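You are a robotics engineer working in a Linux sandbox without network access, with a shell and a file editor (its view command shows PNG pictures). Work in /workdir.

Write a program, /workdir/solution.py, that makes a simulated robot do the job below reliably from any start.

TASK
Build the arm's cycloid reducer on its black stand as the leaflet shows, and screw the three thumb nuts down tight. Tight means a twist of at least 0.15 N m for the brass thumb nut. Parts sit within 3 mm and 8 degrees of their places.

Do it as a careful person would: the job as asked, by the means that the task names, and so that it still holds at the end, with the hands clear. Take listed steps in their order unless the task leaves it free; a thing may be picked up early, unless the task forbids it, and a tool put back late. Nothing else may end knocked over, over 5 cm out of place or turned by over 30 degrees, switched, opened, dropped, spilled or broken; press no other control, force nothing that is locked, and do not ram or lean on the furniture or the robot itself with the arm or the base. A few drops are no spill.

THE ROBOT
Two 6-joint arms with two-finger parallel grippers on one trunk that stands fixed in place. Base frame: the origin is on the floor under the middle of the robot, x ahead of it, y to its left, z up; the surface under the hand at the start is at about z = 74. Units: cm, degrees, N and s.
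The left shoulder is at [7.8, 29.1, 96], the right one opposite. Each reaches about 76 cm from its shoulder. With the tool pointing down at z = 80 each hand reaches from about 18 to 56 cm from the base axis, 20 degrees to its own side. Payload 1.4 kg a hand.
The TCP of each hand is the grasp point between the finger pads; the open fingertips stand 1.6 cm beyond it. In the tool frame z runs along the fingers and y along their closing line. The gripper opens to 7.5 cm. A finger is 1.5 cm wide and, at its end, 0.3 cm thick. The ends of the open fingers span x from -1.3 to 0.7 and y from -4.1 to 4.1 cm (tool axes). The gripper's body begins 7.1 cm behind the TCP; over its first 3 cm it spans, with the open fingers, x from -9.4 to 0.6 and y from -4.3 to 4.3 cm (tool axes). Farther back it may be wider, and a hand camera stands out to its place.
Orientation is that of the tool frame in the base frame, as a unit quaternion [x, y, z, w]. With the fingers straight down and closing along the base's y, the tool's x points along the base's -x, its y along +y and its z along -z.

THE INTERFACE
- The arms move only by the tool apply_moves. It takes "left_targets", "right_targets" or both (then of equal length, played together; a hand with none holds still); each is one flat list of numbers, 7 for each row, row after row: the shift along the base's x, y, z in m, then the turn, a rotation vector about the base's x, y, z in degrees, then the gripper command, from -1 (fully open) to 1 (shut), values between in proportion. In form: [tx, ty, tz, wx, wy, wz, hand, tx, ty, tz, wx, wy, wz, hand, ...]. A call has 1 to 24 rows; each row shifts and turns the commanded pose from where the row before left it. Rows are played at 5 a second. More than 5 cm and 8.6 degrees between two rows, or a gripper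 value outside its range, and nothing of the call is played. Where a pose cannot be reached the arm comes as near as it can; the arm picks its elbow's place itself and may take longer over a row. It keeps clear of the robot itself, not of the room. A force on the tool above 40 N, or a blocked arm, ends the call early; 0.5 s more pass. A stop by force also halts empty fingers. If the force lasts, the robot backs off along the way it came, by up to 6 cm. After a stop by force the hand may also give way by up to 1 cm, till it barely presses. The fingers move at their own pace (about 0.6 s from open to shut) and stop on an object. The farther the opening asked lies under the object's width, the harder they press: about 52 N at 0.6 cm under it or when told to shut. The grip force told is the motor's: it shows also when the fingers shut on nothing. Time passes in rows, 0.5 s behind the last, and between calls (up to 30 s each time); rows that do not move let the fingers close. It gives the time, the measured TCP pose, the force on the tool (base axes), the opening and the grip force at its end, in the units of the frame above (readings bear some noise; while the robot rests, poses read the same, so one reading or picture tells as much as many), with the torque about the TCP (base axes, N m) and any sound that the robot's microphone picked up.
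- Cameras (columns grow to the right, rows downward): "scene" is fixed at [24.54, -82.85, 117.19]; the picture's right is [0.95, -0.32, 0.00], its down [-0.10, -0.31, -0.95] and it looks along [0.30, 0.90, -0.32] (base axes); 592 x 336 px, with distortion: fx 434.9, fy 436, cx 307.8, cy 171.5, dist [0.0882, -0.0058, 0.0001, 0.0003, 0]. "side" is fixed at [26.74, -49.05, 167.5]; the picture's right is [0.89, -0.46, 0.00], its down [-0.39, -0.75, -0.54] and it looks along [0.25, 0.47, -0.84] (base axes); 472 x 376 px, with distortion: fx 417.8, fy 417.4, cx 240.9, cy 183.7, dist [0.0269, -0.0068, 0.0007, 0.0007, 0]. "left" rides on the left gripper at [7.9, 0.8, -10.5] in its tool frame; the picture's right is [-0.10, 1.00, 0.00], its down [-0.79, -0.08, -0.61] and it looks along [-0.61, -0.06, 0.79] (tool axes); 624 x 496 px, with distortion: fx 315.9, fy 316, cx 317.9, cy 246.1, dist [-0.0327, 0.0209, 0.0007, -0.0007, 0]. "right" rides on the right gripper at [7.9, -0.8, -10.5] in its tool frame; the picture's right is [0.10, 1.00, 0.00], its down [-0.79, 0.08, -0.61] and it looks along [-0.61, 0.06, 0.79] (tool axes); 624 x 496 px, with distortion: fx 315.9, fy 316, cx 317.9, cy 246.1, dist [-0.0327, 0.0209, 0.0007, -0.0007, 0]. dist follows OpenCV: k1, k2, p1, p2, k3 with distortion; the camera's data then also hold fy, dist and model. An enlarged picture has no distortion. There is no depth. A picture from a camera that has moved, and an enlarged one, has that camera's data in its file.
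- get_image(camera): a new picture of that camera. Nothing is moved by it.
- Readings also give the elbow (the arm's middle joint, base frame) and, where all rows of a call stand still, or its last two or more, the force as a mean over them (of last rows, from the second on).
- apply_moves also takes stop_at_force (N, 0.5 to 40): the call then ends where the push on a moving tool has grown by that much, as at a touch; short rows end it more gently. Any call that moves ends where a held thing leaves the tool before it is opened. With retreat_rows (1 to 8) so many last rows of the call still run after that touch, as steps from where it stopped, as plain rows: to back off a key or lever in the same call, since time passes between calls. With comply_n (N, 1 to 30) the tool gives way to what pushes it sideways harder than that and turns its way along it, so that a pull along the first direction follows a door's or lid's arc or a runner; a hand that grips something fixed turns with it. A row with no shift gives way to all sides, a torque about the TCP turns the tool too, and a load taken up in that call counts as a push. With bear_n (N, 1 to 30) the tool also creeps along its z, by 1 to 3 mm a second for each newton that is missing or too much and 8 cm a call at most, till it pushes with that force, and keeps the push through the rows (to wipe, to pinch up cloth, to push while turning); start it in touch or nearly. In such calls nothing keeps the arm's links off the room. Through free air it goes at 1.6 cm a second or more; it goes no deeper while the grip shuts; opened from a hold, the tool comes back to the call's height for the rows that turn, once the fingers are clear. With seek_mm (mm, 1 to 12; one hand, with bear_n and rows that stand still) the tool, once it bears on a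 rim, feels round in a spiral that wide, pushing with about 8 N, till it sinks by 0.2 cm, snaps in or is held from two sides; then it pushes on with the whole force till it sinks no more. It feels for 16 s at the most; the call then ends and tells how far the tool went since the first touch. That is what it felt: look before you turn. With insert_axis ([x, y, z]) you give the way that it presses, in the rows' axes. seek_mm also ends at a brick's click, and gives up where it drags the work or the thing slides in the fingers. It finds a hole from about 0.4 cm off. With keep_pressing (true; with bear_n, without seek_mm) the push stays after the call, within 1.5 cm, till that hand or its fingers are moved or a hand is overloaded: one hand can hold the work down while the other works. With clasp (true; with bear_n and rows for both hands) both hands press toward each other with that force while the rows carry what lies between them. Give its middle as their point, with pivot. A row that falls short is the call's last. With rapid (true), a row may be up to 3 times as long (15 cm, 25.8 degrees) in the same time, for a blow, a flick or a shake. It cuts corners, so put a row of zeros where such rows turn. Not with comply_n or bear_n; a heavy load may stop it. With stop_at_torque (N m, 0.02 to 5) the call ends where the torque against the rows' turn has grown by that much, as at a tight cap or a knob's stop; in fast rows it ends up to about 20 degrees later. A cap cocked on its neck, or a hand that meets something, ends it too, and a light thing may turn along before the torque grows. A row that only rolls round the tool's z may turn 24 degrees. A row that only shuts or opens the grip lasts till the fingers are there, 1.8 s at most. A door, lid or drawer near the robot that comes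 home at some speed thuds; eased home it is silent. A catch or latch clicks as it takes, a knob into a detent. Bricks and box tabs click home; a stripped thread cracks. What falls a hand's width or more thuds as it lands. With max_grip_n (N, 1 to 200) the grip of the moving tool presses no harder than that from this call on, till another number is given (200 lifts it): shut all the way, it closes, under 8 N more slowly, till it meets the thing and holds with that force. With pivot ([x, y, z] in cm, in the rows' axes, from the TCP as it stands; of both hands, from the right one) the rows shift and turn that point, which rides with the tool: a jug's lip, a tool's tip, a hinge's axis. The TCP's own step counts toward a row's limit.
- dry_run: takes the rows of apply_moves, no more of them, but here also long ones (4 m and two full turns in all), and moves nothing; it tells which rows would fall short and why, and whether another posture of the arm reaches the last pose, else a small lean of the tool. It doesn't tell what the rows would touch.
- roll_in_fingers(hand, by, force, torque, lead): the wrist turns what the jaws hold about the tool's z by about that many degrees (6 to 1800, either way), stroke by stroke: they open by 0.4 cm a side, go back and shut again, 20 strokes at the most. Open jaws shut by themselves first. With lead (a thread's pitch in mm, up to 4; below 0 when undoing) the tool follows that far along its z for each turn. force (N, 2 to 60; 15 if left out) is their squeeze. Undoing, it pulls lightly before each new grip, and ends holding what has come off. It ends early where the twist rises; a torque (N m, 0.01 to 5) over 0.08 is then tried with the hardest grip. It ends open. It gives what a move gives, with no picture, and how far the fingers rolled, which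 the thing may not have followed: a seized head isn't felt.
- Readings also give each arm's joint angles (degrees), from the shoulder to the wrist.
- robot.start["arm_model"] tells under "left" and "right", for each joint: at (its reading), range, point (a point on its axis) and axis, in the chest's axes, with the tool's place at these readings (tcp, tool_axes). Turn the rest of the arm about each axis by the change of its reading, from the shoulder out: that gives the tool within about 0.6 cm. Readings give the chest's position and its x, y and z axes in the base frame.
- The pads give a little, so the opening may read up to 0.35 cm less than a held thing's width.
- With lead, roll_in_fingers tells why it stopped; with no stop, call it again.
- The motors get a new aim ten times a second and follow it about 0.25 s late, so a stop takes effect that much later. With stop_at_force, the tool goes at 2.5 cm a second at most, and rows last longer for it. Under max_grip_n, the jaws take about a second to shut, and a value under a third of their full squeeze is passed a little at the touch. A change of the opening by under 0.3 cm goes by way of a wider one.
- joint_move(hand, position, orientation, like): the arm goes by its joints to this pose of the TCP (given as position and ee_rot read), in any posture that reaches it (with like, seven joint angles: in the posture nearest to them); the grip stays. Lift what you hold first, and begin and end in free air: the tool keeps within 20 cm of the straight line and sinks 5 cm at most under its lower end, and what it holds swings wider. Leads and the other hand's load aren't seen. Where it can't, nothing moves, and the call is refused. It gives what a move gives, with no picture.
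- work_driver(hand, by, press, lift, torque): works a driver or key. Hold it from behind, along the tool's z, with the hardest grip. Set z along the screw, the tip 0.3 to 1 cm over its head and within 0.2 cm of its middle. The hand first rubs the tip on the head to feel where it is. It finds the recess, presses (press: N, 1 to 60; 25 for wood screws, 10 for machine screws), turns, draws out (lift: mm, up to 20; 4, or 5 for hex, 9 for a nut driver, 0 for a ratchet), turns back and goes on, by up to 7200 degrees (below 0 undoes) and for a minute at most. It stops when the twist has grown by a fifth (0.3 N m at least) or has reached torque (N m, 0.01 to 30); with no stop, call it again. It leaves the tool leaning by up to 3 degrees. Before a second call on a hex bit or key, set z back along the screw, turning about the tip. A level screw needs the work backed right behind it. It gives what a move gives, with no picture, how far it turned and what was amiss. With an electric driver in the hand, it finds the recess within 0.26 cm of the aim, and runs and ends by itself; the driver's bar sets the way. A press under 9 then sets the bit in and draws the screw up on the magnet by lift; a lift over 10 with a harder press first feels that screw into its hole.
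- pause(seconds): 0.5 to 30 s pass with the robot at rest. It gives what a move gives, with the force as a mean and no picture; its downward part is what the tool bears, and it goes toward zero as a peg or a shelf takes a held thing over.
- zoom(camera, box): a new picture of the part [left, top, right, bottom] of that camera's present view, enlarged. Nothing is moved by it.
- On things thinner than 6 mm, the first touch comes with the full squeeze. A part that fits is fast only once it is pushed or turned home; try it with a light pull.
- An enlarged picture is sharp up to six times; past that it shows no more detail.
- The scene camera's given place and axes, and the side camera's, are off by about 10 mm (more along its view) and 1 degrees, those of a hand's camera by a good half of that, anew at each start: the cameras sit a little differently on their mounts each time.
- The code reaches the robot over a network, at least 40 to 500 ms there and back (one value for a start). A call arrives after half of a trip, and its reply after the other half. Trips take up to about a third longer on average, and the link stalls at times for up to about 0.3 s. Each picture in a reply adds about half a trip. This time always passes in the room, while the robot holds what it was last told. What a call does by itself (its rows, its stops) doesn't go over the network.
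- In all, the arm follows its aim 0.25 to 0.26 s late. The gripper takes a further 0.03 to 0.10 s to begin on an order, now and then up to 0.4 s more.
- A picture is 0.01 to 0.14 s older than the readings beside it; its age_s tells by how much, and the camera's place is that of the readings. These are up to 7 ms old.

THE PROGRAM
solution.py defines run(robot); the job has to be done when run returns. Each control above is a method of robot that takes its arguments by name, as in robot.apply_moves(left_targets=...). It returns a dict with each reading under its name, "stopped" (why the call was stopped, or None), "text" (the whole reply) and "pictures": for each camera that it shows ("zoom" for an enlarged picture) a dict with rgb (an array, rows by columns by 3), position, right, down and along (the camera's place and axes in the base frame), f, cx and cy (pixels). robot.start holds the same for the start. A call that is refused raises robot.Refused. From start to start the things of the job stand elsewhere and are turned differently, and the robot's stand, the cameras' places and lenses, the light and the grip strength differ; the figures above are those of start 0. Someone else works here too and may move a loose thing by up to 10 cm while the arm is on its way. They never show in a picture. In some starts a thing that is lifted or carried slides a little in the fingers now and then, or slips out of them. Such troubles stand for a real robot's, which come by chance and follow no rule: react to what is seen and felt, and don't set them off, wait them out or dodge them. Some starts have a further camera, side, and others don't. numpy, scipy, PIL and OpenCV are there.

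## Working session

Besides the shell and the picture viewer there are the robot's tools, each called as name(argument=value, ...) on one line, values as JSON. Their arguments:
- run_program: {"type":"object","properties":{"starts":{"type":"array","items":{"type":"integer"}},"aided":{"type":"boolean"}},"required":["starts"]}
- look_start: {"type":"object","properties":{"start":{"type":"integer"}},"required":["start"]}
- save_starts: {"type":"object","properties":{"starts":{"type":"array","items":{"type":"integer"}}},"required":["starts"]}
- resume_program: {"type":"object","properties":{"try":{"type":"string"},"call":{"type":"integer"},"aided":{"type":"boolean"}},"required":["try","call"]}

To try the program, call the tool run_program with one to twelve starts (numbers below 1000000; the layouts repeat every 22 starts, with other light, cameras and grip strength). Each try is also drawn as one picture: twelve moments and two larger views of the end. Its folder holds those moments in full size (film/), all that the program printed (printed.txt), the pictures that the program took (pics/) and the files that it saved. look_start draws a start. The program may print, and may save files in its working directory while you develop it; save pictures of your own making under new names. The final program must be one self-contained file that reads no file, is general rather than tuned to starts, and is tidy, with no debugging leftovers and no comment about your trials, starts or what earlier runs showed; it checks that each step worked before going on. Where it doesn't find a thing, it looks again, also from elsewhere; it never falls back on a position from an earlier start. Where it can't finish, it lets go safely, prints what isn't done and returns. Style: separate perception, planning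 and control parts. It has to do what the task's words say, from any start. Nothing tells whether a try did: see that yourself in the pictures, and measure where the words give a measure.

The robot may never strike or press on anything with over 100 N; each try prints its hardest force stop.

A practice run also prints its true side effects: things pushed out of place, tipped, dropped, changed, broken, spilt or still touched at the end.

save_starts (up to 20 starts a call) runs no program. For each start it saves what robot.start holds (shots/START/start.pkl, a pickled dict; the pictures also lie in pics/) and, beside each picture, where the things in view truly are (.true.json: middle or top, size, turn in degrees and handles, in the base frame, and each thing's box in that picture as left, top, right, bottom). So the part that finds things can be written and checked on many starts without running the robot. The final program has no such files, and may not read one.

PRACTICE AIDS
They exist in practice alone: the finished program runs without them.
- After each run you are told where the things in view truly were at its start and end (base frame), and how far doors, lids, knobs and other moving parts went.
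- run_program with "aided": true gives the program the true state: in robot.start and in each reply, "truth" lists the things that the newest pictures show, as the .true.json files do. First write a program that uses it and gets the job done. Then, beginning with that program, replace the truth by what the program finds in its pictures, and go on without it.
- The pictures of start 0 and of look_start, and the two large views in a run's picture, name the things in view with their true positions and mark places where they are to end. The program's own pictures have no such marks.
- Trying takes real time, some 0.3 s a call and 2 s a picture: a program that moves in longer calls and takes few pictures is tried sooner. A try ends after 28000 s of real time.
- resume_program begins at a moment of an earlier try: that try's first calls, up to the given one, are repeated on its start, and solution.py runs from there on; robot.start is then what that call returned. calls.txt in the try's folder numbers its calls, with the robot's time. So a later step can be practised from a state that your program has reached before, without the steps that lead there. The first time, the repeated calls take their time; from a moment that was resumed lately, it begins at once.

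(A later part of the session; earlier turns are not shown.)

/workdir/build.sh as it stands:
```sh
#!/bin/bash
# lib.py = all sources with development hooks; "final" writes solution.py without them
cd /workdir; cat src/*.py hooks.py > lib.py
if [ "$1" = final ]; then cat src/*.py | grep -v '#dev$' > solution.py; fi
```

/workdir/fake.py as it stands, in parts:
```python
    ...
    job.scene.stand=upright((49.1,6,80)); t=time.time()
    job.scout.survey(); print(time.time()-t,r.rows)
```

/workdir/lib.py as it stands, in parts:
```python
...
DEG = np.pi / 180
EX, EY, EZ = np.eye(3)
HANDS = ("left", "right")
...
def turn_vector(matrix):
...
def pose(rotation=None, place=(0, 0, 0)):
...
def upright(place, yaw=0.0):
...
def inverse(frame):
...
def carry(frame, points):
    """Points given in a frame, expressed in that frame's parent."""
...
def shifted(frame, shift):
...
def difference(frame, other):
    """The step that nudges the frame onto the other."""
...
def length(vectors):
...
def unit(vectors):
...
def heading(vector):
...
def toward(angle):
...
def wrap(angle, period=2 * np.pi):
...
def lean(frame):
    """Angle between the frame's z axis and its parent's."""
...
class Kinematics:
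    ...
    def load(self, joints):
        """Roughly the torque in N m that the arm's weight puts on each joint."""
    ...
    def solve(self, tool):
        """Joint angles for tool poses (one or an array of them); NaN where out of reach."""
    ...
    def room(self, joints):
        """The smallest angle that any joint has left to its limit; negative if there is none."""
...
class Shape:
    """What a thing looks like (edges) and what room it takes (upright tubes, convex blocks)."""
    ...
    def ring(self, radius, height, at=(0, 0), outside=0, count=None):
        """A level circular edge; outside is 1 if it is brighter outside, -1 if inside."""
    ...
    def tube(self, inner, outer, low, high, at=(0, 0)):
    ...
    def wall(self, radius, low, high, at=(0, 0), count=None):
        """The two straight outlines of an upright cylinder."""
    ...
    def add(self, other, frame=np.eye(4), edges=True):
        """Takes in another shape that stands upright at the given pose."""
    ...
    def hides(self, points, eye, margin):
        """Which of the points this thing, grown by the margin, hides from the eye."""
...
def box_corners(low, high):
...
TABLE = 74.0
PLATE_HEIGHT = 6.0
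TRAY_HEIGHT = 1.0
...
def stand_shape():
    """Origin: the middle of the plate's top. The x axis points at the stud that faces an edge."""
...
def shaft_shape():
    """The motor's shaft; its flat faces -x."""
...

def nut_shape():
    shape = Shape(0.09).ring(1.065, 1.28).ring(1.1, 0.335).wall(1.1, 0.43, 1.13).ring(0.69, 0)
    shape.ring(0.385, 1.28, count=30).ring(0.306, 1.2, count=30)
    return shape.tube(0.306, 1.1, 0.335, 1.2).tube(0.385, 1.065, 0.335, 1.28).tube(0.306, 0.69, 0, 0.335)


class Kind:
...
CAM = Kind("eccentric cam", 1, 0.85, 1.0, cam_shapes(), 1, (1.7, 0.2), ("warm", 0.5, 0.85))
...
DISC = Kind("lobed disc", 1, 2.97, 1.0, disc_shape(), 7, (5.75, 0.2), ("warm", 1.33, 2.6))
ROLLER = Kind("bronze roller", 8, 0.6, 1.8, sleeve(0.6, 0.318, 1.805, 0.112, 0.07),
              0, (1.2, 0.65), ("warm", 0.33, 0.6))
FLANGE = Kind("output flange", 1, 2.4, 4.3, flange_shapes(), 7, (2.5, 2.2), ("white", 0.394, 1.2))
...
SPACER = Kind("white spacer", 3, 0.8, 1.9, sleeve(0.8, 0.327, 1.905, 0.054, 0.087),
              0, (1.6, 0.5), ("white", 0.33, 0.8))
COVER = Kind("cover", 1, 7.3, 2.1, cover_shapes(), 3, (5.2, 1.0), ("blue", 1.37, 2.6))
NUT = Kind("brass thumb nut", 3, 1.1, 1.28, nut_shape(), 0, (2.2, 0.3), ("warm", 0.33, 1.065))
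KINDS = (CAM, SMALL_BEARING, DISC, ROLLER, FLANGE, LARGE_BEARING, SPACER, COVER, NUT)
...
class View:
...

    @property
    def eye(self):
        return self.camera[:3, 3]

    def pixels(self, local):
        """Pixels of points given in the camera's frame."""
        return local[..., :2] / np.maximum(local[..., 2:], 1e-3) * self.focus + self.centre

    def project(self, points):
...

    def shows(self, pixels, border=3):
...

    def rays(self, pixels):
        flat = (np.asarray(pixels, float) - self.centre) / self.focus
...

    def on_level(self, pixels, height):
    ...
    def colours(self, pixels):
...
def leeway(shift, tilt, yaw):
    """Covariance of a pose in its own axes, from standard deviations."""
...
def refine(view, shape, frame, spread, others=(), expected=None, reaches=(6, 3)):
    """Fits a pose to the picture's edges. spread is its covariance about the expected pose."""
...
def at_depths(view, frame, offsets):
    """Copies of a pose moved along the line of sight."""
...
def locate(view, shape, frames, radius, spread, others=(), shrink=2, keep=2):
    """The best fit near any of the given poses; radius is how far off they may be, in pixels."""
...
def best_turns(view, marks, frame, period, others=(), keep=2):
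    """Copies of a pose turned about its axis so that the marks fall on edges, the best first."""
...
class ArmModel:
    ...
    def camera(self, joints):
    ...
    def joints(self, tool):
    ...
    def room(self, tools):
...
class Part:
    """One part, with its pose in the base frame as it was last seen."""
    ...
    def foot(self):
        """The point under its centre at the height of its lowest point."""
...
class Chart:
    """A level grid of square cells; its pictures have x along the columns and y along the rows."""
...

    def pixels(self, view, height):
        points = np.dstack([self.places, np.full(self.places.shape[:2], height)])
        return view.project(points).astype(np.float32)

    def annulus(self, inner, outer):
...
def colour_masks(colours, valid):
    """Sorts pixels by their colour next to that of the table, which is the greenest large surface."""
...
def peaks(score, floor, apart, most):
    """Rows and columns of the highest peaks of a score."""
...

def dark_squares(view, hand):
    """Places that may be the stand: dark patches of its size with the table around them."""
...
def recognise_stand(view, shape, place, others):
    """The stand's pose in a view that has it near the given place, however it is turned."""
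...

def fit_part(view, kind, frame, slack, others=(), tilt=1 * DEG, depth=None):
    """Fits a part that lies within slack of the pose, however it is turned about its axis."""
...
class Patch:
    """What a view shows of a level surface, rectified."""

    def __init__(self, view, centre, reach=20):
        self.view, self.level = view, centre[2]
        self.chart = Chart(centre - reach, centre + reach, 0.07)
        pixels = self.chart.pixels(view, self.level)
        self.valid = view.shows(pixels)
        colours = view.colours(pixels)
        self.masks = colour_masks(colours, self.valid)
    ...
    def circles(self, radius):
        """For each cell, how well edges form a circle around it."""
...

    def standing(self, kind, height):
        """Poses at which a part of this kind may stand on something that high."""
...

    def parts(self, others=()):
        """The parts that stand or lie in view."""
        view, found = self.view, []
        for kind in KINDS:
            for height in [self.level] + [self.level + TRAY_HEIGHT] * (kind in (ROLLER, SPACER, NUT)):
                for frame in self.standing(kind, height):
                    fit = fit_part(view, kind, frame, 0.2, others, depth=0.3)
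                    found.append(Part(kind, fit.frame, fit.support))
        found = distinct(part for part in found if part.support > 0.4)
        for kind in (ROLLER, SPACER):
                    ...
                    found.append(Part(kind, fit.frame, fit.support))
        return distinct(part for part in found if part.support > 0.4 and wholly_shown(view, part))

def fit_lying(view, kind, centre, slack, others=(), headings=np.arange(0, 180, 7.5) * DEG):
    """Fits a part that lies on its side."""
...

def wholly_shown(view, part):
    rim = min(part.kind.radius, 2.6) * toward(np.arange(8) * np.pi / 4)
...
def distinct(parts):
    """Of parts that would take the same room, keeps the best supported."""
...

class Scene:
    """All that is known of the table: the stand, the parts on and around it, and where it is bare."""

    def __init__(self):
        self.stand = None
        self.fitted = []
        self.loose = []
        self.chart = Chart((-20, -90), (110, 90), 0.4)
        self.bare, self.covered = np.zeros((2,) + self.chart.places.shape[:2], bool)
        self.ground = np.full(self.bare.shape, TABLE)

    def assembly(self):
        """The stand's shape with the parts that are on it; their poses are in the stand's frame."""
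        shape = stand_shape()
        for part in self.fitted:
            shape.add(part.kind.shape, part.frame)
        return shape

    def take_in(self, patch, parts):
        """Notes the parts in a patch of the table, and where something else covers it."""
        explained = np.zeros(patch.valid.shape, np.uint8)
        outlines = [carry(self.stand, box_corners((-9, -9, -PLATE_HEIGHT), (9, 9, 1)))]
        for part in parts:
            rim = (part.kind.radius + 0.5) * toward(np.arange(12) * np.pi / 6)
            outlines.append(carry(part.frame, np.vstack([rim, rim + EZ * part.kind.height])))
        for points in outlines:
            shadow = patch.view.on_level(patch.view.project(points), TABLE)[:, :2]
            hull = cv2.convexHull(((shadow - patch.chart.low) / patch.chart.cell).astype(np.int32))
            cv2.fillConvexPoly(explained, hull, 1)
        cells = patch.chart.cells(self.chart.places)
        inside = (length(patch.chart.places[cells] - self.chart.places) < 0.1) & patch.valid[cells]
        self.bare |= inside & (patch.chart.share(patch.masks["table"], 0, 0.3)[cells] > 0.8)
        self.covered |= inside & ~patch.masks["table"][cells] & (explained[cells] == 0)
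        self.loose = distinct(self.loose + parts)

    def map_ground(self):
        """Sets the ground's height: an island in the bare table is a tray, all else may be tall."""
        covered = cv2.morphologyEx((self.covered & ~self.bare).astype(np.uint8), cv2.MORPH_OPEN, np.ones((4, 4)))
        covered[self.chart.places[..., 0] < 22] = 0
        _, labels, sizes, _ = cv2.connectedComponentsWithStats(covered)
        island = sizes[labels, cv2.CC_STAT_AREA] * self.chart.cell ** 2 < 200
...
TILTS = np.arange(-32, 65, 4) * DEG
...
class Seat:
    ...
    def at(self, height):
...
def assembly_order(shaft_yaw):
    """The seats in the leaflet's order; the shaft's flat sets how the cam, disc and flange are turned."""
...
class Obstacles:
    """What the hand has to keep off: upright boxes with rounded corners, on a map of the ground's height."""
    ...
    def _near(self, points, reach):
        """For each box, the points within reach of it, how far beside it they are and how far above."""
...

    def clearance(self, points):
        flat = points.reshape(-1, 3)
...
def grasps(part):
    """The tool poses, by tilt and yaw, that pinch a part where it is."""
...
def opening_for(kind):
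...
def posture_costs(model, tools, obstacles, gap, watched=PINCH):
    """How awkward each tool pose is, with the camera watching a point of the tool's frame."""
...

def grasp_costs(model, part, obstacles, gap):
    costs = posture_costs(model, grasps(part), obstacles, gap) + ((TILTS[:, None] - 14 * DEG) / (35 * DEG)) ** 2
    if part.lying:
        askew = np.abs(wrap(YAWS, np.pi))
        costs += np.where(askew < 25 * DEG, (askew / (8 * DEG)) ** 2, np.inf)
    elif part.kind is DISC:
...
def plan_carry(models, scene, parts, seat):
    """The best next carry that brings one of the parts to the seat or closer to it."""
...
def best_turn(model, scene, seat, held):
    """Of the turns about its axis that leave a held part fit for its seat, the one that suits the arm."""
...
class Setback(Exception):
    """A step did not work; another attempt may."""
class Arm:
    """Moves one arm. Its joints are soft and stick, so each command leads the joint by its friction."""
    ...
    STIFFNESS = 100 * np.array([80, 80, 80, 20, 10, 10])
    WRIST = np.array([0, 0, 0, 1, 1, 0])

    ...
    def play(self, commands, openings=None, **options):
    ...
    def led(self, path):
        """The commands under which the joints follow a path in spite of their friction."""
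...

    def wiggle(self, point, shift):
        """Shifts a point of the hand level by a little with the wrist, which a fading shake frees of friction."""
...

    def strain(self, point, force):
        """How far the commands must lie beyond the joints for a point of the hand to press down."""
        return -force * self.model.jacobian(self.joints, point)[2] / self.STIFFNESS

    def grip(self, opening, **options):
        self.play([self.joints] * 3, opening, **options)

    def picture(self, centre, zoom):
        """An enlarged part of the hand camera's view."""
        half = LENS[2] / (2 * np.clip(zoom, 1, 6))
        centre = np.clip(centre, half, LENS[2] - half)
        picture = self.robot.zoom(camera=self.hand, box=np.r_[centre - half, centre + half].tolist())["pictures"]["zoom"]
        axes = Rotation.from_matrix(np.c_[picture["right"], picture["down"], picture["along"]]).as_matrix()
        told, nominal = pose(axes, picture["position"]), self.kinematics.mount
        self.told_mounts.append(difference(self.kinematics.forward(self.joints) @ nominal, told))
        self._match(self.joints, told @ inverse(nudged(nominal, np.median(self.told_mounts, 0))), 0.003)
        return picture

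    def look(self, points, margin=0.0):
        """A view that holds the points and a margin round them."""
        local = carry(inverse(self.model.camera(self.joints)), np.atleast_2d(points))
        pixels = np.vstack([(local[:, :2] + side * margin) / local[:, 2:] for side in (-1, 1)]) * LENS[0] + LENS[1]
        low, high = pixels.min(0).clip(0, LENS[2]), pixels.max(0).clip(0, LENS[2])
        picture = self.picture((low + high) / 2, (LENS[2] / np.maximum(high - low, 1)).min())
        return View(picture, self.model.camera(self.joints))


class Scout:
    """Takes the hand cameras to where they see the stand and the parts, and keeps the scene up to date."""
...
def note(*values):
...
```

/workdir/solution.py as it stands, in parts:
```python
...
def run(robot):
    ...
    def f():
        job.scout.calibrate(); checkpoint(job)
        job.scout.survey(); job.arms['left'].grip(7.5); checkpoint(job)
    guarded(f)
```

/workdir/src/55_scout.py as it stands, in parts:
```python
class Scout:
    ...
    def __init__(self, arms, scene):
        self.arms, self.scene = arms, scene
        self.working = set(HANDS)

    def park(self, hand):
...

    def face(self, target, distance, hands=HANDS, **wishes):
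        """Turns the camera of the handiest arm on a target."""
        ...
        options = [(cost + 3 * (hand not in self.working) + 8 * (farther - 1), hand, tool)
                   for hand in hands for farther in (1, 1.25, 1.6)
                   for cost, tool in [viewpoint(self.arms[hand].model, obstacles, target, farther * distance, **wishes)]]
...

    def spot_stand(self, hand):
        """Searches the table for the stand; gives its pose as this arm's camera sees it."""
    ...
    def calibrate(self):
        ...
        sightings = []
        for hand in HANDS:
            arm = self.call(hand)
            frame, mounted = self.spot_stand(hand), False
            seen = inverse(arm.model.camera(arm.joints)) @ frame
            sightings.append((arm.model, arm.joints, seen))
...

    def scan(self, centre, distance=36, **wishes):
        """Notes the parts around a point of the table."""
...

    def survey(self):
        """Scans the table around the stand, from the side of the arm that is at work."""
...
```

```bash
cd /workdir; python - <<'E'
def sub(path,pairs):
    s=open(path).read()
    for a,b in pairs:
        assert s.count(a)==1,(path,a,s.count(a)); s=s.replace(a,b)
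    open(path,'w').write(s)
open('/workdir/ed.py','w').write('''def sub(path,*pairs):
    import glob
    path=glob.glob('/workdir/src/'+path+'*')[0]; s=open(path).read()
    for a,b in zip(pairs[::2],pairs[1::2]):
        assert s.count(a)==1,(path,a,s.count(a)); s=s.replace(a,b)
    open(path,'w').write(s)
def block(path,start,new):
    """replaces the def/class that begins with start"""
    import glob,re
    path=glob.glob('/workdir/src/'+path+'*')[0]; L=open(path).read().split('\\n')
    ix=[i for i,l in enumerate(L) if l.lstrip().startswith(start)]; assert len(ix)==1,(start,ix)
    i=ix[0]; ind=len(L[i])-len(L[i].lstrip()); j=i+1
    while j<len(L) and (not L[j].strip() or len(L[j])-len(L[j].lstrip())>ind): j+=1
    if new.strip():
        while not L[j-1].strip(): j-=1
        L[i:j]=new.strip('\\n').split('\\n')
    else: del L[i:j]
    open(path,'w').write('\\n'.join(L))
''')
from ed import *
block('25','def nut_shape','''
def nut_shape():
    shape = Shape(0.1).ring(1.16, 1.395).ring(1.2, 0.365).wall(1.2, 0.47, 1.23).ring(0.75, 0)
    shape.ring(0.42, 1.395, count=30).ring(0.334, 1.31, count=30)
    return shape.tube(0.334, 1.2, 0.365, 1.31).tube(0.42, 1.16, 0.365, 1.395).tube(0.334, 0.75, 0, 0.365)
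''')
sub('25','3, 1.1, 1.28, nut_shape(), 0, (2.2, 0.3), ("warm", 0.33, 1.065))','3, 1.2, 1.4, nut_shape(), 0, (2.4, 0.35), ("warm", 0.36, 1.16))')
block('36','def standing','''
    def standing(self, kind):
        """Poses at which a part of this kind may stand."""
        eye = self.view.eye
        growth = (eye[2] - self.level) / (eye[2] - self.level - kind.height)
        inner, outer = np.array(kind.face) * growth
        rims = {CAM: [outer], DISC: [inner]}.get(kind, [inner, outer])
        colour = self.chart.share(self.masks[kind.colour], inner, outer)
        score = np.mean([self.circles(rim) for rim in rims], 0) * np.clip(colour / 0.6, 0, 1)
        return [upright(np.r_[eye[:2] + (self.chart.places[cell] - eye[:2]) / growth, self.level])
                for cell in peaks(score, 0.15, outer / self.chart.cell, kind.count + 3)]
''')
sub('36','''            for height in [self.level] + [self.level + TRAY_HEIGHT] * (kind in (ROLLER, SPACER, NUT)):
                for frame in self.standing(kind, height):
                    fit = fit_part(view, kind, frame, 0.2, others, depth=0.3)
                    found.append(Part(kind, fit.frame, fit.support))
''','''            for frame in self.standing(kind):
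                fit = fit_part(view, kind, frame, 0.25, others, depth=0.3)
                found.append(Part(kind, fit.frame, fit.support))
''','''if part.support > 0.4 and wholly_shown(view, part))''','''if part.support > 0.45 and wholly_shown(view, part, others))''',
'''    def __init__(self, view, centre, reach=20):
        self.view, self.level = view, centre[2]
        self.chart = Chart(centre - reach, centre + reach, 0.07)
        pixels = self.chart.pixels(view, self.level)
        self.valid = view.shows(pixels)
''','''    def __init__(self, view, centre, others, reach=20):
        self.view, self.level, self.others = view, centre[2], others
        self.chart = Chart(centre - reach, centre + reach, 0.07)
        pixels = self.chart.pixels(view, self.level)
        self.valid = view.shows(pixels)
''','''    def parts(self, others=()):
        """The parts that stand or lie in view."""
        view, found = self.view, []''','''    def parts(self):
        """The parts that stand or lie in view."""
        view, others, found = self.view, self.others, []''',
'''    def pixels(self, view, height):
        points = np.dstack([self.places, np.full(self.places.shape[:2], height)])
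        return view.project(points).astype(np.float32)
''','''    def points(self, height):
        return np.dstack([self.places, np.full(self.places.shape[:2], height)])

    def pixels(self, view, height):
        return view.project(self.points(height)).astype(np.float32)
''')
block('36','def wholly_shown','''
def wholly_shown(view, part, others):
    rim = min(part.kind.radius, 2.6) * toward(np.arange(8) * np.pi / 4)
    return view.sees(carry(part.frame, np.vstack([rim, rim + EZ * part.kind.height])), others).sum() > 12
''')
sub('30','''    def rays(self, pixels):''','''    def sees(self, points, others):
        """Which points are in the picture and not behind one of the other things (shape, pose)."""
        seen = self.shows(self.project(points))
        for shape, frame in others:
            seen[seen] = ~shape.hides(carry(inverse(frame), points[seen]), carry(inverse(frame), self.eye), 0.1)
        return seen

    def rays(self, pixels):''')
block('36','def dark_squares','''
def dark_squares(view, others):
    """Scores and places of what may be the stand: dark patches of its size with the table around them."""
    chart, level = Chart((5, -80), (90, 80), 0.5), TABLE + PLATE_HEIGHT
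    masks = colour_masks(view.colours(chart.pixels(view, level)), view.sees(chart.points(level), others))
    score = chart.share(masks["dark"], 0, 8.5) * np.sqrt(chart.share(masks["table"], 12, 16).clip(0))
    score -= chart.share(masks["dark"], 11.5, 14) + (length(chart.places) > 72)
    return [(score[cell], np.r_[chart.places[cell], level]) for cell in peaks(score, 0.15, 24, 2)]
''')
block('36','class Scene','''
class Scene:
    """All that is known of the table: the stand, the parts on and around it, and the ground between them."""

    def __init__(self):
        self.stand = None
        self.fitted = []
        self.loose = []
        self.chart = Chart((-20, -100), (110, 100), 0.4)
        self.seen, self.searched, self.bare, self.covered = np.zeros((4,) + self.chart.places.shape[:2], bool)
        self.map_ground()

    def assembly(self):
        """The stand's shape with the parts that are on it; their poses are in the stand's frame."""
        shape = stand_shape()
        for part in self.fitted:
            shape.add(part.kind.shape, part.frame)
        return shape

    def missing(self, kind):
        return kind.count - sum(part.kind is kind for part in self.fitted + self.loose)

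    def around(self, part):
        """The things that may hide a loose part."""
        return [(self.assembly(), self.stand)] + [(other.kind.shape, other.frame) for other in self.loose
                                                  if other is not part and length(other.foot - part.foot) < 12]

    def take_in(self, patch, parts):
        """Notes the parts in a patch of the table, and where something else covers it."""
        explained = np.zeros(patch.valid.shape, np.uint8)
        outlines = [carry(self.stand, box_corners((-9.5, -9.5, -PLATE_HEIGHT), (9.5, 9.5, 1)))]
        for part in self.loose + parts:
            rim = (part.kind.radius + 0.5) * toward(np.arange(12) * np.pi / 6)
            outlines.append(carry(part.frame, np.vstack([rim, rim + EZ * part.kind.height])))
        for points in outlines:
            shadow = patch.view.on_level(patch.view.project(points), TABLE)[:, :2]
            if patch.view.sees(points, ()).any():
                cells = ((shadow - patch.chart.low) / patch.chart.cell).clip(-3000, 3000)
                cv2.fillConvexPoly(explained, cv2.convexHull(cells.astype(np.int32)), 1)
        cells = patch.chart.cells(self.chart.places)
        shown = length(patch.chart.places[cells] - self.chart.places) < 0.1
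        shown &= patch.view.sees(self.chart.points(TABLE), patch.others)
        self.seen |= shown
        self.searched |= self.chart.share(shown & patch.view.sees(self.chart.points(TABLE + 2.5), ()), 0, 1.6) > 0.97
        self.bare |= shown & (patch.chart.share(patch.masks["table"], 0, 0.3)[cells] > 0.8)
        self.covered |= shown & ~patch.masks["table"][cells] & (explained[cells] == 0)
        self.map_ground()
        tall = self.chart.share(self.ground > TABLE + 2, 1.5, 3.5) > 0.5
        self.loose = distinct(part for part in self.loose + parts if not tall[self.chart.cells(part.foot)])

    def map_ground(self):
        """Sets the ground's height. An island in the bare table is flat like a tray; what lies beyond may be tall."""
        distances = length(self.chart.places)
        beyond = distances > (50 if self.stand is None else length(self.stand[:2, 3])) + 15
        covered = (self.covered & ~self.bare & (self.chart.places[..., 0] > 20)) | (beyond & ~self.seen)
        covered = cv2.morphologyEx(covered.astype(np.uint8), cv2.MORPH_OPEN, self.chart.annulus(0, 0.9))
        solid = cv2.morphologyEx(covered, cv2.MORPH_OPEN, self.chart.annulus(0, 5.5))
        _, labels = cv2.connectedComponents(solid)
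        outer = self.chart.share(labels == labels[-1, -1], 0, 3) > 0.01
        depth = cv2.distanceTransform(covered, cv2.DIST_L2, 3) * self.chart.cell
        self.ground = TABLE + covered * np.where(outer, np.minimum(6 + 2 * depth, 28), TRAY_HEIGHT)
''')
block('55','def spot_stand','''
    def stand_places(self, hand):
        """Places where the stand may be, the likeliest first."""
        if self.scene.stand is not None:
            yield self.scene.stand[:3, 3]
        arm, doubtful = self.arms[hand], []
        for x, y in ((45, 8), (36, 34), (38, -14)):
            target = np.array([x, y * arm.kinematics.side, TABLE + PLATE_HEIGHT])
            view = self.face(target, 38, [hand]).look(target, 100)
            for score, place in dark_squares(view, [arm.fingers]):
                note("dark", score, place)  #dev
                if score > 0.45:
                    yield place
                else:
                    doubtful.append((score, place))
        yield from (place for _, place in sorted(doubtful, key=lambda pair: -pair[0]))

    def spot_stand(self, hand):
        """The stand's pose as this arm's camera sees it, if it finds it."""
        for place in self.stand_places(hand):
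            arm = self.face(place, 32, [hand], tilt=10 * DEG)
            view = arm.look(place, 13)
            fit = recognise_stand(view, stand_shape(), place, [arm.fingers])
            keep(view, "spot", ("stand", fit.frame))  #dev
            if fit.support > 0.42:
                return fit.frame
        return None
''')
sub('55','''        for hand in HANDS:
            arm = self.call(hand)
            frame, mounted = self.spot_stand(hand), False
''','''        for hand in HANDS + HANDS:
            arm = self.arms[hand]
            frame, mounted = None if hand in self.calibrated else self.spot_stand(hand), False
            if frame is None:
                continue
            self.calibrated.append(hand)
''','''        self.working = set(HANDS)
''','''        self.working, self.calibrated = set(HANDS), []
''','hands=HANDS, **wishes','hands=None, **wishes','for hand in hands for farther in (1, 1.25, 1.6)','for hand in hands or self.calibrated for farther in (1, 1.25, 1.6, 2.2, 3)')
block('55','def scan','''
    def scan(self, centre, distance=34, **wishes):
        """Notes the parts around a point of the table."""
        arm, scene = self.face(centre, distance, **wishes), self.scene
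        patch = Patch(arm.look(centre, 0.37 * distance), centre, [arm.fingers, (scene.assembly(), scene.stand)])
        parts = [part for part in patch.parts() if np.abs(carry(inverse(scene.stand), part.foot)[:2]).max() > 8.5]
        note("scan", centre, [(p.kind.name, p.foot, p.support, p.lying) for p in parts])  #dev
        keep(patch.view, "scan", ("centre", upright(centre)), *[(p.kind.name, p.frame) for p in parts])  #dev
        scene.take_in(patch, parts)
''')
block('55','def survey','''
    def survey(self, kinds, middle):
        """Scans the table outward from a point until all parts of these kinds are found."""
        scene, places = self.scene, self.scene.chart.points(TABLE)
        reach = np.min([length((places - arm.kinematics.base)[..., :2]) for arm in self.arms.values()], 0)
        field = (reach < 76) & (length(places - scene.stand[:3, 3]) < 50) & (Obstacles(scene).clearance(places, False) > 2)
        for _ in range(30):
            wanted = field & ~scene.searched & ((scene.ground < TABLE + 2) | ~scene.seen)
            share = scene.chart.share(wanted, 0, 11)
            if not any(scene.missing(kind) > 0 for kind in kinds) or share.max() < 0.02:
                break
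            score = share * np.exp(-(length(places - middle) / 24) ** 2 - (reach / 75) ** 6)
            for hand in self.working:
                score *= np.where(places[..., 1] * self.arms[hand].kinematics.side > -10, 1, 0.3)
            centre = places[np.unravel_index(score.argmax(), score.shape)]
            known = scene.searched.sum()
            self.scan(centre)
            if scene.searched.sum() - known < 200:
                field &= length(places - centre) > 11
''')
block('40','def clearance','''
    def clearance(self, points, ground=True):
        flat = points.reshape(-1, 3)
        free = flat[:, 2] - ground * self.ground[self.chart.cells(flat)]
        for index, beside, above in self._near(flat, 2):
            free[index] = np.minimum(free[index], np.maximum(beside, above))
        return free.reshape(points.shape[:-1])
''')
sub('40','''def grasp_costs(model, part, obstacles, gap):
    costs = posture_costs(model, grasps(part), obstacles, gap) + ((TILTS[:, None] - 14 * DEG) / (35 * DEG)) ** 2
''','''def grasp_costs(model, part, obstacles, gap):
    tools = grasps(part)
    costs = posture_costs(model, tools, obstacles, gap) + ((TILTS[:, None] - 14 * DEG) / (35 * DEG)) ** 2
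    costs[model.room(upright(5 * EZ) @ tools) < 3 * DEG] = np.inf
''')
s=open('src/55_scout.py').read().rstrip()+'''

    def shaft_yaw(self):
        """How the flat of the motor's shaft is turned on the stand."""
        shaft, stand, views = shaft_shape(), self.scene.stand, []
        for swing in np.array([-55, 55]) * DEG:
            arm = self.face(stand[:3, 3], 19, tilt=15 * DEG, swing=swing)
            view = arm.look(stand[:3, 3], 5)
            seen = sight_stand(view, stand_shape(), stand, [arm.fingers]).frame
            views.append((arm.look(carry(seen, EZ), 1), seen))
        options = [inverse(seen) @ refine(view, shaft, guess, leeway(0.01, 0, 10 * DEG)).frame
                   for view, seen in views for guess in best_turns(view, shaft, seen, 2 * np.pi, keep=3)]
        fits = [[refine(view, shaft, seen @ turned, leeway(0.01, 0, DEG), reaches=(3,)) for view, seen in views]
                for turned in options]
        best = max(fits, key=lambda pair: sum(fit.support for fit in pair))
        note("shaft", [(heading(o[:, 0]) / DEG, [f.support for f in p]) for o, p in zip(options, fits)])  #dev
        for (view, _), fit in zip(views, best): keep(view, "shaft", ("shaft", fit.frame))  #dev
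        return heading(sum((inverse(seen) @ fit.frame)[:, 0] for (_, seen), fit in zip(views, best)))


'''
open('src/55_scout.py','w').write(s)
sub('36','''def fit_part(view''','''def sight_stand(view, shape, stand, others, slack=0.6):
    """Fits the stand, with what is on it, near where it is expected."""
    scale = view.focus / length(stand[:3, 3] - view.eye)
    return locate(view, shape, at_depths(view, stand, np.linspace(-1, 1, 5) * 0.7 * slack), slack * scale,
                  leeway(slack, 0.3 * DEG, 0.3 * DEG), others, shrink=3)


def fit_part(view''')
E
sed -i "s/job.scout.survey(); job.arms\['left'\].grip(7.5); checkpoint(job)/job.yaw=job.scout.shaft_yaw(); job.scout.survey(KINDS,job.scene.stand[:3,3]); job.arms['left'].grip(7.5); checkpoint(job); print([job.scene.missing(k) for k in KINDS])/" solution.py
./build.sh; sed -i 's/job.scout.survey();/job.scout.calibrated=list(HANDS); job.scout.shaft_yaw(); job.scout.survey(KINDS,job.scene.stand[:3,3]);/' fake.py; python fake.py 2>&1 | grep -v glide | cut -c1-120 | tail -36
```

```text
dark 0.289 (58 36.5 80)
stand [0.069 0.073 0.073 0.080]
stand [0.077 0.073 0.093 0.098]
stand [0.095 0.077 0.083 0.093]
shaft [[68.920 [0.104 0.023]] [78.965 [0.133 0.058]] [84.073 [0.269 0.056]] [-176.006 [0.048 0.144]] [-169.633 [0.086 0.
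scan (32 6.4 74) [[bronze roller (25.887 10.684 73.357) 0.492 True]]
scan (46.4 -10.8 74) [[bronze roller (44.065 -3.744 72.826) 0.454 True]]
scan (62.4 9.6 74) []
scan (48.8 23.2 74) [[bronze roller (50.825 30.294 74.14) 0.498 True]]
scan (32.4 -8.8 74) [[bronze roller (39.221 -5.946 73.685) 0.488 True]]
scan (37.2 27.2 74) [[bronze roller (39.77 34.221 73.012) 0.458 True]]
scan (28.8 24.4 74) [[bronze roller (31.954 31.237 73.406) 0.477 True]]
scan (28 3.2 74) [[bronze roller (34.705 6.591 73.241) 0.474 True]]
scan (56 4 74) []
scan (67.2 24.4 74) []
scan (48.4 39.6 74) [[bronze roller (46.611 46.59 73.931) 0.467 True]]
scan (30.8 35.6 74) [[bronze roller (30.36 43.074 73.649) 0.474 True]]
scan (68 -10 74) []
scan (48.4 -22 74) [[bronze roller (47.038 -14.677 73.318) 0.483 True] [white spacer (57.254 -23.486 73.895) 0.463 True]
scan (37.6 -24.4 74) []
scan (28.4 -22.4 74) []
scan (28.4 9.6 74) [[bronze roller (21.923 13.297 73.315) 0.486 True]]
scan (29.2 -27.2 74) [[white spacer (39.05 -25.262 73.285) 0.628 True] [white spacer (37.492 -29.273 73.738) 0.500 True]
scan (54.8 -32.4 74) [[white spacer (65.311 -32.128 73.856) 0.550 True] [bronze roller (55.909 -25.114 73.118) 0.472 Tru
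scan (25.6 -18.4 74) [[bronze roller (21.537 -12.055 73.44) 0.452 True]]
scan (42.4 -32.4 74) [[bronze roller (43.712 -25.144 73) 0.455 True]]
scan (27.6 -26 74) [[bronze roller (25.879 -18.757 73.759) 0.457 True]]
scan (28 30 74) [[bronze roller (29.305 37.417 73.515) 0.472 True]]
scan (67.6 38.4 74) []
scan (29.2 40 74) [[bronze roller (27.322 47.242 73.724) 0.471 True]]
scan (25.6 35.2 74) [[white spacer (33.939 32.606 74.118) 0.537 True] [bronze roller (25.15 42.664 73.489) 0.472 True]]
scan (47.2 44.4 74) [[bronze roller (46.923 51.761 73.225) 0.468 True]]
scan (63.2 42 74) [[bronze roller (62.805 49.198 74.281) 0.453 True]]
scan (43.2 44.4 74) [[bronze roller (42.496 51.779 73.233) 0.485 True]]
scan (51.6 9.2 74) [[bronze roller (55.884 15.141 73.884) 0.486 True]]
36.7223584651947 755
```

```bash
cd /workdir; python - <<'E'
from ed import *
sub('50','WRIST = np.array([0, 0, 0, 1, 1, 0])','WRIST = np.array([0, 0, 0, 1, 1, 1])')
block('50','def wiggle','''
    def wiggle(self, point, shift, yaw):
        """Shifts and turns a point of the hand by a little with the wrist, which a fading shake frees of friction."""
        jacobian = self.model.jacobian(self.joints, point)[:, 3:]
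        effect = np.vstack([self.landing(point) @ jacobian[:3], jacobian[5]])
        goal = self.joints + np.r_[0, 0, 0, np.linalg.solve(effect, [*shift, yaw])]
        shakes = np.r_[np.linspace(2, 0.8, 5) * (-1) ** np.arange(5), 0]
        change = goal - self.joints  #dev
        self.play(goal + np.outer(shakes, self.WRIST * self.FRICTION))
        note("  wiggle", change[3:] / DEG, "miss", (goal - self.joints) / DEG, "sag", self.sag / DEG)  #dev
''')
block('50','def strain','''
    def strain(self, point, force):
        """How far the commands must lie beyond the joints for a point of the hand to press down."""
        return -force * self.model.jacobian(self.joints, point)[2] / self.STIFFNESS

    def press(self, point, depth, force):
        """Goes straight down by the depth and, where the hand meets something, presses on it with that force."""
        start, strain = self.tool, self.strain(point, force)
        shares = np.r_[np.linspace(0, 1, int(depth / 0.6) + 3)[1:], 1]
        path = [self.model.joints(shifted(start, -EZ * depth * share)) for share in shares]
        path = np.array(path) + self.joints - self.model.joints(start)
        commands = self.led(path) + np.outer(shares ** 4, strain)
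        self.play(commands)
        note("  press", depth, force, "went", self.tool[:3, 3] - start[:3, 3], "F", self.force, "lag", (commands[-1] - self.joints) / DEG)  #dev

    def jiggle(self, point, force, radius, twist=0.0):
        """Presses down while the wrist circles and twists, so that a part that has caught works itself in."""
        phases = np.arange(14) * 2 * np.pi / 4.6
        swell = np.sin(np.linspace(0.2, np.pi, len(phases))) ** 0.7
        jacobian = self.model.jacobian(self.joints, point)
        effect = np.vstack([jacobian[:2, 3:], jacobian[5, 3:]])
        wishes = np.c_[radius * np.cos(phases), radius * np.sin(phases), twist * np.sin(phases / 2)]
        changes = np.c_[np.zeros((len(phases), 3)), np.linalg.solve(effect, wishes.T * swell).T]
        lead = np.clip(changes / (0.05 * DEG), -1, 1) + np.eye(6)[1]
        start = self.tool  #dev
        self.play(self.joints + changes + lead * self.FRICTION + self.strain(point, force))
        note("  jiggle", force, "went", self.tool[:3, 3] - start[:3, 3], "F", self.force)  #dev
''')
E
cat > src/60_job.py <<'E'
# ======================================================================================
# The job
# ======================================================================================

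class Job:
    """Brings the parts to their seats one by one."""

    def __init__(self, robot):
        self.arms = {hand: Arm(robot, hand) for hand in HANDS}
        self.scene = Scene()
        self.scout = Scout(self.arms, self.scene)

    def fit(self, seat):
        """Brings a part to the seat, by way of the table where one grasp cannot do it."""
        scene, kind = self.scene, seat.kind
        for _ in range(6):
            if not any(part.kind is kind for part in scene.loose):
                self.scout.survey([kind], scene.stand[:3, 3])
            parts = [part for part in scene.loose if part.kind is kind]
            if not parts:
                raise Setback("the part was not found")
            plan = plan_carry({hand: self.arms[hand].model for hand in self.scout.calibrated}, scene, parts, seat)
            if plan.hand is None:
                raise Setback("the part is out of reach")
            arm = self.scout.call(plan.hand)
            if not self.pick(arm, plan.part, plan.grasp):
                continue
            if plan.spot is not None:
                self.set_down(arm, plan.spot)
                continue
            checkpoint(self)  #dev
            self.insert(arm, seat)
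            self.let_go(arm, seat)
            return

    def pick(self, arm, part, grasp):
        """Takes a part, unless a close look shows it to lie otherwise than was planned for."""
        kind, before = part.kind, Part(part.kind, part.frame)
        rise = max(kind.height - kind.grip_height, 1.2) + 2.2
        arm.travel(Obstacles(self.scene), shifted(grasp, rise * EZ), opening_for(kind))
        self.scout.inspect(arm, part)
        turned = wrap(part.yaw - before.yaw, 2 * np.pi / (2 if part.lying else kind.fold or 1))
        note("pick", kind.name, arm.hand, "moved", part.foot - before.foot, turned / DEG, "joints", arm.model.joints(grasp) / DEG)  #dev
        if length(part.foot - before.foot) > 1.5 or (kind is not FLANGE and abs(turned) > 12 * DEG):
            return False
        grasp = upright(part.foot, turned * (kind is not FLANGE)) @ shifted(grasp, -before.foot)
        arm.move(shifted(grasp, 0.1 * EZ))
        for _ in range(2):
            miss = grasp[:3, 3] - arm.tool[:3, 3]
            if abs(miss[2] + 0.05) > 0.12 or length(miss) > 0.25:
                arm.move(grasp)
        if length(grasp[:3, 3] - arm.tool[:3, 3]) > 0.45:
            raise Setback("the fingers do not get down to the " + kind.name)
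        held = inverse(arm.tool) @ part.frame
        arm.grip(kind.width - 0.8)
        self.scene.loose.remove(part)
        arm.load = Part(kind, shifted(held, -EY * Part(kind, held).centre[1]))
        note("gripped", arm.gap, held[:3, 3])  #dev
        if abs(arm.gap - kind.width) > 0.5:
            raise Setback("the fingers missed the " + kind.name)
        arm.move(shifted(arm.tool, 2.5 * EZ))
        self.scout.inspect_load(arm)
        return True

    def set_down(self, arm, spot):
        """Leaves the held part on the table; spot holds the place and the tool's axes."""
        kind = arm.load.kind
        tool = shifted(spot, spot[:3, 3] - Part(kind, spot @ arm.load.frame).foot)
        arm.travel(Obstacles(self.scene), shifted(tool, 2.2 * EZ))
        arm.move(shifted(tool, 0.5 * EZ))
        arm.press(spot[:3, 3], arm.tool[2, 3] - tool[2, 3] + 0.3, 0.5)
        part = Part(kind, arm.tool @ arm.load.frame)
        note("set down", part.foot, lean(part.frame) / DEG)  #dev
        if not part.lying:
            part.frame = upright(np.r_[part.foot[:2], TABLE], part.yaw)
        arm.grip(opening_for(kind))
        arm.load = None
        self.scene.loose.append(part)
        arm.move(shifted(arm.tool, 3.5 * EZ))

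    def insert(self, arm, seat):
        """Slips the held part over what it has to go on, and lowers it."""
        turned = best_turn(arm.model, self.scene, seat, arm.load.frame)
        if turned is None:
            raise Setback("the seat is out of reach with this grasp")
        arm.load.frame = arm.load.frame @ inverse(turned)
        arm.travel(Obstacles(self.scene), self.scene.stand @ seat.at(seat.entries[0] + 1.2) @ inverse(arm.load.frame))
        for entry in seat.entries:
            stand = self.enter(arm, seat, entry)
        if seat.kind is NUT:
            return

        def above():
            return (inverse(stand) @ arm.held)[2, 3] - seat.release

        home = seat.release == seat.height
        if home or above() > 0.1:
            arm.press(arm.held[:3, 3], max(above(), 0), 3 * home)
        for force in (3, 6):
            if above() > 0.15:
                arm.jiggle(arm.held[:3, 3], force, 0.08, 2 * DEG)
        note("lowered", above())  #dev

    def enter(self, arm, seat, entry):
        """Gets the held part's underside below that height; gives the stand's pose as last seen."""
        for _ in range(4):
            gap = self.line_up(arm, seat, entry)
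            arm.sink(arm.held[:3, 3], gap + 0.55)
            for jiggled in (False, True):
                stand = self.scout.sight_seat(arm, seat)
                depth = entry - (inverse(stand) @ arm.held)[2, 3]
                note("sunk", depth, "F", arm.force)  #dev
                if depth > 0.25:
                    return stand
                if not jiggled:
                    arm.jiggle(arm.held[:3, 3], 1.5, 0.12, 0.15 / seat.kind.radius * bool(seat.kind.fold))
            arm.move(shifted(arm.tool, (depth + 0.4) * EZ))
        raise Setback("the " + seat.kind.name + " does not go on")

    def line_up(self, arm, seat, entry):
        """Brings the held part just above where it enters; gives the gap that is left."""
        for attempt in range(10):
            target, held = self.scout.sight_seat(arm, seat) @ seat.at(entry), arm.held
            point, twist = held[:3, 3], turn_vector(target @ inverse(held))
            gap, landing = point[2] - target[2, 3], arm.landing(point)
            miss, ease = landing @ (target[:3, 3] - 0.08 * EZ - point), 1 + max(attempt - 3, 0) / 6
            note("line", seat.kind.name, "gap", gap, "miss", miss, "twist", twist / DEG)  #dev
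            if not 0.05 < gap < 0.75 or length(miss) > 0.4 or length(twist[:2]) > 1.8 * DEG * ease:
                arm.move(shifted(target, 0.4 * np.r_[-landing[:, 2], 1]) @ inverse(arm.load.frame))
            elif max(length(miss), abs(twist[2]) * max(seat.kind.radius, 2)) > seat.slack * ease:
                arm.wiggle(point, miss, twist[2])
            else:
                return gap
        raise Setback("the " + seat.kind.name + " cannot be lined up")

    def let_go(self, arm, seat):
        arm.grip(seat.kind.width + 0.7)
        arm.load = None
        arm.move(shifted(arm.tool, (seat.kind.height - seat.kind.grip_height + 1.2) * EZ))
        self.scout.sight_fitted(arm, seat)
        self.scene.fitted.append(Part(seat.kind, seat.frame))
E
python - <<'E'
from ed import *
sub('50','''    @property
    def fingers(self):''','''    @property
    def held(self):
        """The pose of the part in the fingers."""
        return self.tool @ self.load.frame

    @property
    def fingers(self):''')
s=open('src/55_scout.py').read().rstrip()+'''

    def inspect(self, arm, part):
        """Measures a loose part from close by; forgets it if it is not there."""
        kind, others = part.kind, [arm.fingers] + self.scene.around(part)
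        view = arm.look(part.centre, min(kind.size / 2 + 1.3, 6.5))
        if part.lying:
            fit = fit_lying(view, kind, part.centre, 1.2, others)
        else:
            fit = fit_part(view, kind, part.frame, 1.3, others, depth=1.5)
        note("inspect", kind.name, fit.support, fit.count, Part(kind, fit.frame).foot, fit.frame[:2, 2] / DEG)  #dev
        keep(view, "inspect", (kind.name, fit.frame))  #dev
        if fit.support < 0.42:
            self.scene.loose.remove(part)
            self.scene.searched &= length(self.scene.chart.places - part.foot[:2]) > 14
            raise Setback("the " + kind.name + " is not where it was")
        part.frame, part.support = fit.frame, 1.0

    def inspect_load(self, arm):
        """Measures how the held part sits in the fingers."""
        kind = arm.load.kind
        view = arm.look(carry(arm.tool, arm.load.centre), min(kind.size / 2 + 0.5, 7))
        fit = fit_part(view, kind, arm.held, 0.5, [arm.fingers], tilt=3 * DEG)
        note("load", kind.name, fit.support, fit.count, (inverse(arm.tool) @ fit.frame)[:3, 3] - arm.load.frame[:3, 3], turn_vector(inverse(arm.tool) @ fit.frame @ inverse(arm.load.frame)) / DEG)  #dev
        keep(view, "load", (kind.name, fit.frame), ("fingers%f" % max(arm.gap, kind.width), arm.tool))  #dev
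        if fit.support < 0.35:
            raise Setback("the " + kind.name + " does not sit well in the fingers")
        arm.load.frame = inverse(arm.tool) @ fit.frame

    def sight_seat(self, arm, seat):
        """Measures the held part and the stand in one picture; gives the stand's pose."""
        kind, assembly, stand = seat.kind, self.scene.assembly(), self.scene.stand
        points = [carry(arm.tool, arm.load.centre), *carry(stand, [seat.frame[:3, 3], EZ])]
        view = arm.look(points, np.clip(kind.radius + 1, 3, 6))
        stand = sight_stand(view, assembly, stand, [arm.fingers, (kind.shape, arm.held)])
        fit = locate(view, kind.shape, [arm.held], 12, leeway(0.2, DEG, DEG * bool(kind.fold)),
                     [arm.fingers, (assembly, stand.frame)], keep=1)
        note("  sight", stand.support, stand.count, difference(self.scene.stand, stand.frame), "held", fit.support, view.camera[:3, :3].T @ (fit.frame - arm.held)[:3, 3], view.camera[:3, :3].T @ turn_vector(fit.frame @ inverse(arm.held)) / DEG)  #dev
        keep(view, "seat", ("stand", stand.frame), (kind.name, fit.frame), *[(p.kind.name, stand.frame @ p.frame) for p in self.scene.fitted[-1:]])  #dev
        if length(np.cross(fit.frame[:3, 3] - arm.held[:3, 3], unit(arm.held[:3, 3] - view.eye))) > 0.04 or fit.support < 0.3:
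            self.inspect_load(arm)
        if stand.support < 0.3:
            raise Setback("the stand is not seen well")
        if not kind.fold:
            arm.load.frame = arm.load.frame @ upright((0, 0, 0), -heading((inverse(stand.frame) @ arm.held)[:, 0]))
        return stand.frame

    def sight_fitted(self, arm, seat):
        """How far above its seat a part stands, or None if it is not there."""
        kind, assembly, stand = seat.kind, self.scene.assembly(), self.scene.stand
        points = carry(stand, [seat.frame[:3, 3] + EZ * kind.height, seat.frame[:3, 3], EZ])
        view = arm.look(points, np.clip(kind.radius + 1, 3, 6))
        stand = sight_stand(view, assembly, stand, [arm.fingers, (kind.shape, stand @ seat.frame)]).frame
        guesses = [stand @ seat.at(height) for height in np.arange(seat.height, seat.entries[0] + 0.2, 0.15)]
        others = [arm.fingers, (assembly, stand)]
        fit = locate(view, kind.core, guesses, 6, leeway((0.03, 0.03, 0.3), DEG, 3 * DEG * bool(kind.fold)), others, keep=3)
        note("fitted", kind.name, fit.support, fit.count, (inverse(stand) @ fit.frame - seat.frame)[:3, 3], difference(stand @ seat.frame, fit.frame)[3:] / DEG, "cam", view.camera[:3, :3].T @ (fit.frame - stand @ seat.frame)[:3, 3])  #dev
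        keep(view, "fitted", ("stand", stand), (kind.name, fit.frame), ("seat", stand @ seat.frame))  #dev
        return (inverse(stand) @ fit.frame)[2, 3] - seat.height if fit.support > 0.35 else None


'''
open('src/55_scout.py','w').write(s)
E
./build.sh
cat > t12.py <<'E'
from rv import *
from fake import *
import lib
for s in (0,1,6):
    job=state('012_start%d'%s); sc=Scene(); sc.stand=job.scene.stand; job.scene=job.scout.scene=sc; job.scout.calibrated=list(HANDS)
    t=time.time()
    for k in kept('012_start%d'%s,'scan'):
        p=Patch(vw(k),k['items'][0][1][:3,3],[(stand_shape(),sc.stand)]); sc.take_in(p,[q for q in p.parts() if np.abs(carry(inverse(sc.stand), q.foot)[:2]).max() > 8.5])
    print(s,time.time()-t,[sc.missing(k) for k in KINDS],[(p.kind.name,p.foot,p.support) for p in sc.loose if p.support<.55 or p.lying])
    im=np.dstack([(sc.ground-74).clip(0,25)*6+100*(sc.ground>74),sc.bare*120+sc.searched*60,sc.seen*120]).astype(np.uint8)
    for p in sc.loose: r,c=sc.chart.cells(p.foot); cv2.circle(im,(int(c),int(r)),int(p.kind.width/.8),(255,255,0),-1)
    ims=(ims if s else [])+[im.transpose(1,0,2)[::-1,::-1]]
    if s==0:
        t=time.time()
        for seat in assembly_order(1.0):
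            parts=[p for p in sc.loose if p.kind is seat.kind]
            if not parts: continue
            c=plan_carry({h:a.model for h,a in job.arms.items()},sc,parts,seat)
            if c.hand: print('   ',c.part.foot,180-lean(c.grasp)/DEG,c.spot is not None and c.spot[:3,3])
            sc.loose.remove(c.part); sc.fitted.append(Part(seat.kind,seat.frame))
        print(time.time()-t)
save('a',grid(ims,3))
E
python t12.py
```

```text
0 14.627030849456787 [0, 0, 0, 0, 0, 0, 0, 0, 0] []
plan eccentric cam [[left 20.274 False] [right 21.847 False] [None inf False]] [[left 0.007] [right 0.084]]
    [42.264 19.06  73.459] 7.999999999999972 False
plan small red bearing [[left 12.359 False] [right 12.782 False] [None inf False]] [[left 0.005] [right 0.083]]
    [26.693 -0.951 73.647] 7.999999999999972 False
plan lobed disc [[left 14.503 False] [None inf False] [right inf False]] [[left 0.652] [right 2.578]]
    [56.101 38.412 73.612] 16.0 False
plan bronze roller [[left 0.012 False] [left 0.014 False] [left 0.126 False]] [[left 0.006] [right 0.710]]
    [34.234  9.1   73.772] 11.999999999999972 False
plan bronze roller [[right 0.008 False] [right 0.010 False] [left 0.013 False]] [[left 0.005] [right 0.004]]
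    [ 49.876 -19.021  73.78 ] 16.0 False
plan bronze roller [[left 0.013 False] [right 0.061 False] [right 0.062 False]] [[left 0.005] [right 0.029]]
    [ 32.202 -17.552  73.738] 16.0 False
plan bronze roller [[left 0.126 False] [right 0.373 False] [right 0.373 False]] [[left 0.006] [right 0.213]]
    [37.427  2.865 73.749] 19.99999999999997 False
plan bronze roller [[right 0.369 False] [right 0.371 False] [left 0.741 False]] [[left 0.009] [right 0.209]]
    [50.074 -5.715 73.824] 28.0 False
plan bronze roller [[right 0.044 False] [left 6.664 False] [right 18.565 False]] [[left 0.005] [right 0.006]]
    [53.789 -6.25  73.728] 16.0 False
plan bronze roller [[right 18.561 False] [right 25.695 False] [left 26.655 False]] [[left 0.005] [right 0.082]]
    [59.671 -1.989 73.774] 32.0 False
plan bronze roller [[right 25.697 False] [left 26.658 False] [None inf False]] [[left 0.006] [right 0.083]]
    [ 40.625 -20.694  73.874] 24.0 False
plan output flange [[left 0.054 False] [right 0.206 False] [None inf False]] [[left 0.005] [right 0.082]]
    [36.072 20.071 73.554] 11.999999999999972 False
plan large black bearing [[left 8.232 False] [right 90.551 False] [None inf False]] [[left 2.012] [right 2.156]]
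    [47.223 27.632 73.751] 11.999999999999972 False
plan white spacer [[left 0.064 False] [right 0.974 False] [right 0.974 False]] [[left 0.033] [right 0.710]]
    [37.893 -4.292 73.932] 19.99999999999997 False
plan white spacer [[right 0.163 False] [right 0.166 False] [left 54.908 False]] [[left 0.006] [right 0.082]]
    [ 58.227 -19.031  73.749] 24.0 False
plan white spacer [[right 0.008 False] [None inf False] [left inf False]] [[left 0.006] [right 0.003]]
    [ 51.249 -29.645  73.853] 11.999999999999972 False
plan cover [[left 6.233 True] [left 6.271 True] [left 6.371 True]] [[left 2.005] [right 2.083]]
    [73.957 17.909 73.653] 52.0 [42.  43.6 74. ]
plan brass thumb nut [[right 13.794 False] [right 14.041 False] [left 19.819 False]] [[left 0.085] [right 1.630]]
    [ 57.95  -14.376  73.524] 36.0 False
plan brass thumb nut [[right 12.242 False] [right 20.145 False] [left 36.332 False]] [[left 0.006] [right 0.209]]
    [ 57.838 -31.159  73.517] 28.0 False
plan brass thumb nut [[right 20.145 False] [left 36.338 False] [None inf False]] [[left 0.006] [right 0.003]]
    [63.359  1.726 73.639] 40.0 False
9.48689579963684
1 15.540913820266724 [0, 0, 0, 0, 0, 0, 0, 0, 0] [('bronze roller', array([ 49.755, -39.263,  73.727]), np.float64(0.5476295835320079)), ('bronze roller', array([ 53.581, -17.005,  73.768]), np.float64(0.5447565462181042)), ('bronze roller', array([ 34.67 , -21.534,  73.741]), np.float64(0.5333795743357183)), ('bronze roller', array([ 49.767, -28.088,  74.298]), np.float64(0.5146085284699108))]
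6 15.291426658630371 [-1, -1, 0, -10, 0, 1, 0, 0, 0] [('bronze roller', array([ 37.564, -16.739,  73.719]), np.float64(0.7159517388975721)), ('bronze roller', array([ 50.722, -66.923,  74.588]), np.float64(0.624870944381319)), ('bronze roller', array([ 66.488, -33.517,  74.974]), np.float64(0.6236732656015361)), ('bronze roller', array([ 53.408, -65.717,  73.655]), np.float64(0.570871596581428)), ('bronze roller', array([ 65.441, -48.909,  73.335]), np.float64(0.5414484604881312)), ('bronze roller', array([ 52.771, -70.8  ,  73.393]), np.float64(0.5316335238030955)), ('small red bearing', array([ 72.73 , -70.832,  74.314]), np.float64(0.4649399593608773)), ('bronze roller', array([ 52.194, -69.88 ,  74.016]), np.float64(0.5197135968843394)), ('bronze roller', array([ 48.904, -67.109,  74.083]), np.float64(0.5180275816375323)), ('white spacer', array([ 20.327, -46.939,  73.993]), np.float64(0.4953715129316609)), ('bronze roller', array([ 56.237, -56.988,  74.816]), np.float64(0.502094148088039)), ('bronze roller', array([ 66.608, -55.118,  74.077]), np.float64(0.4789226318394362)), ('bronze roller', array([ 56.899, -58.436,  74.267]), np.float64(0.45729058743364553))]
```

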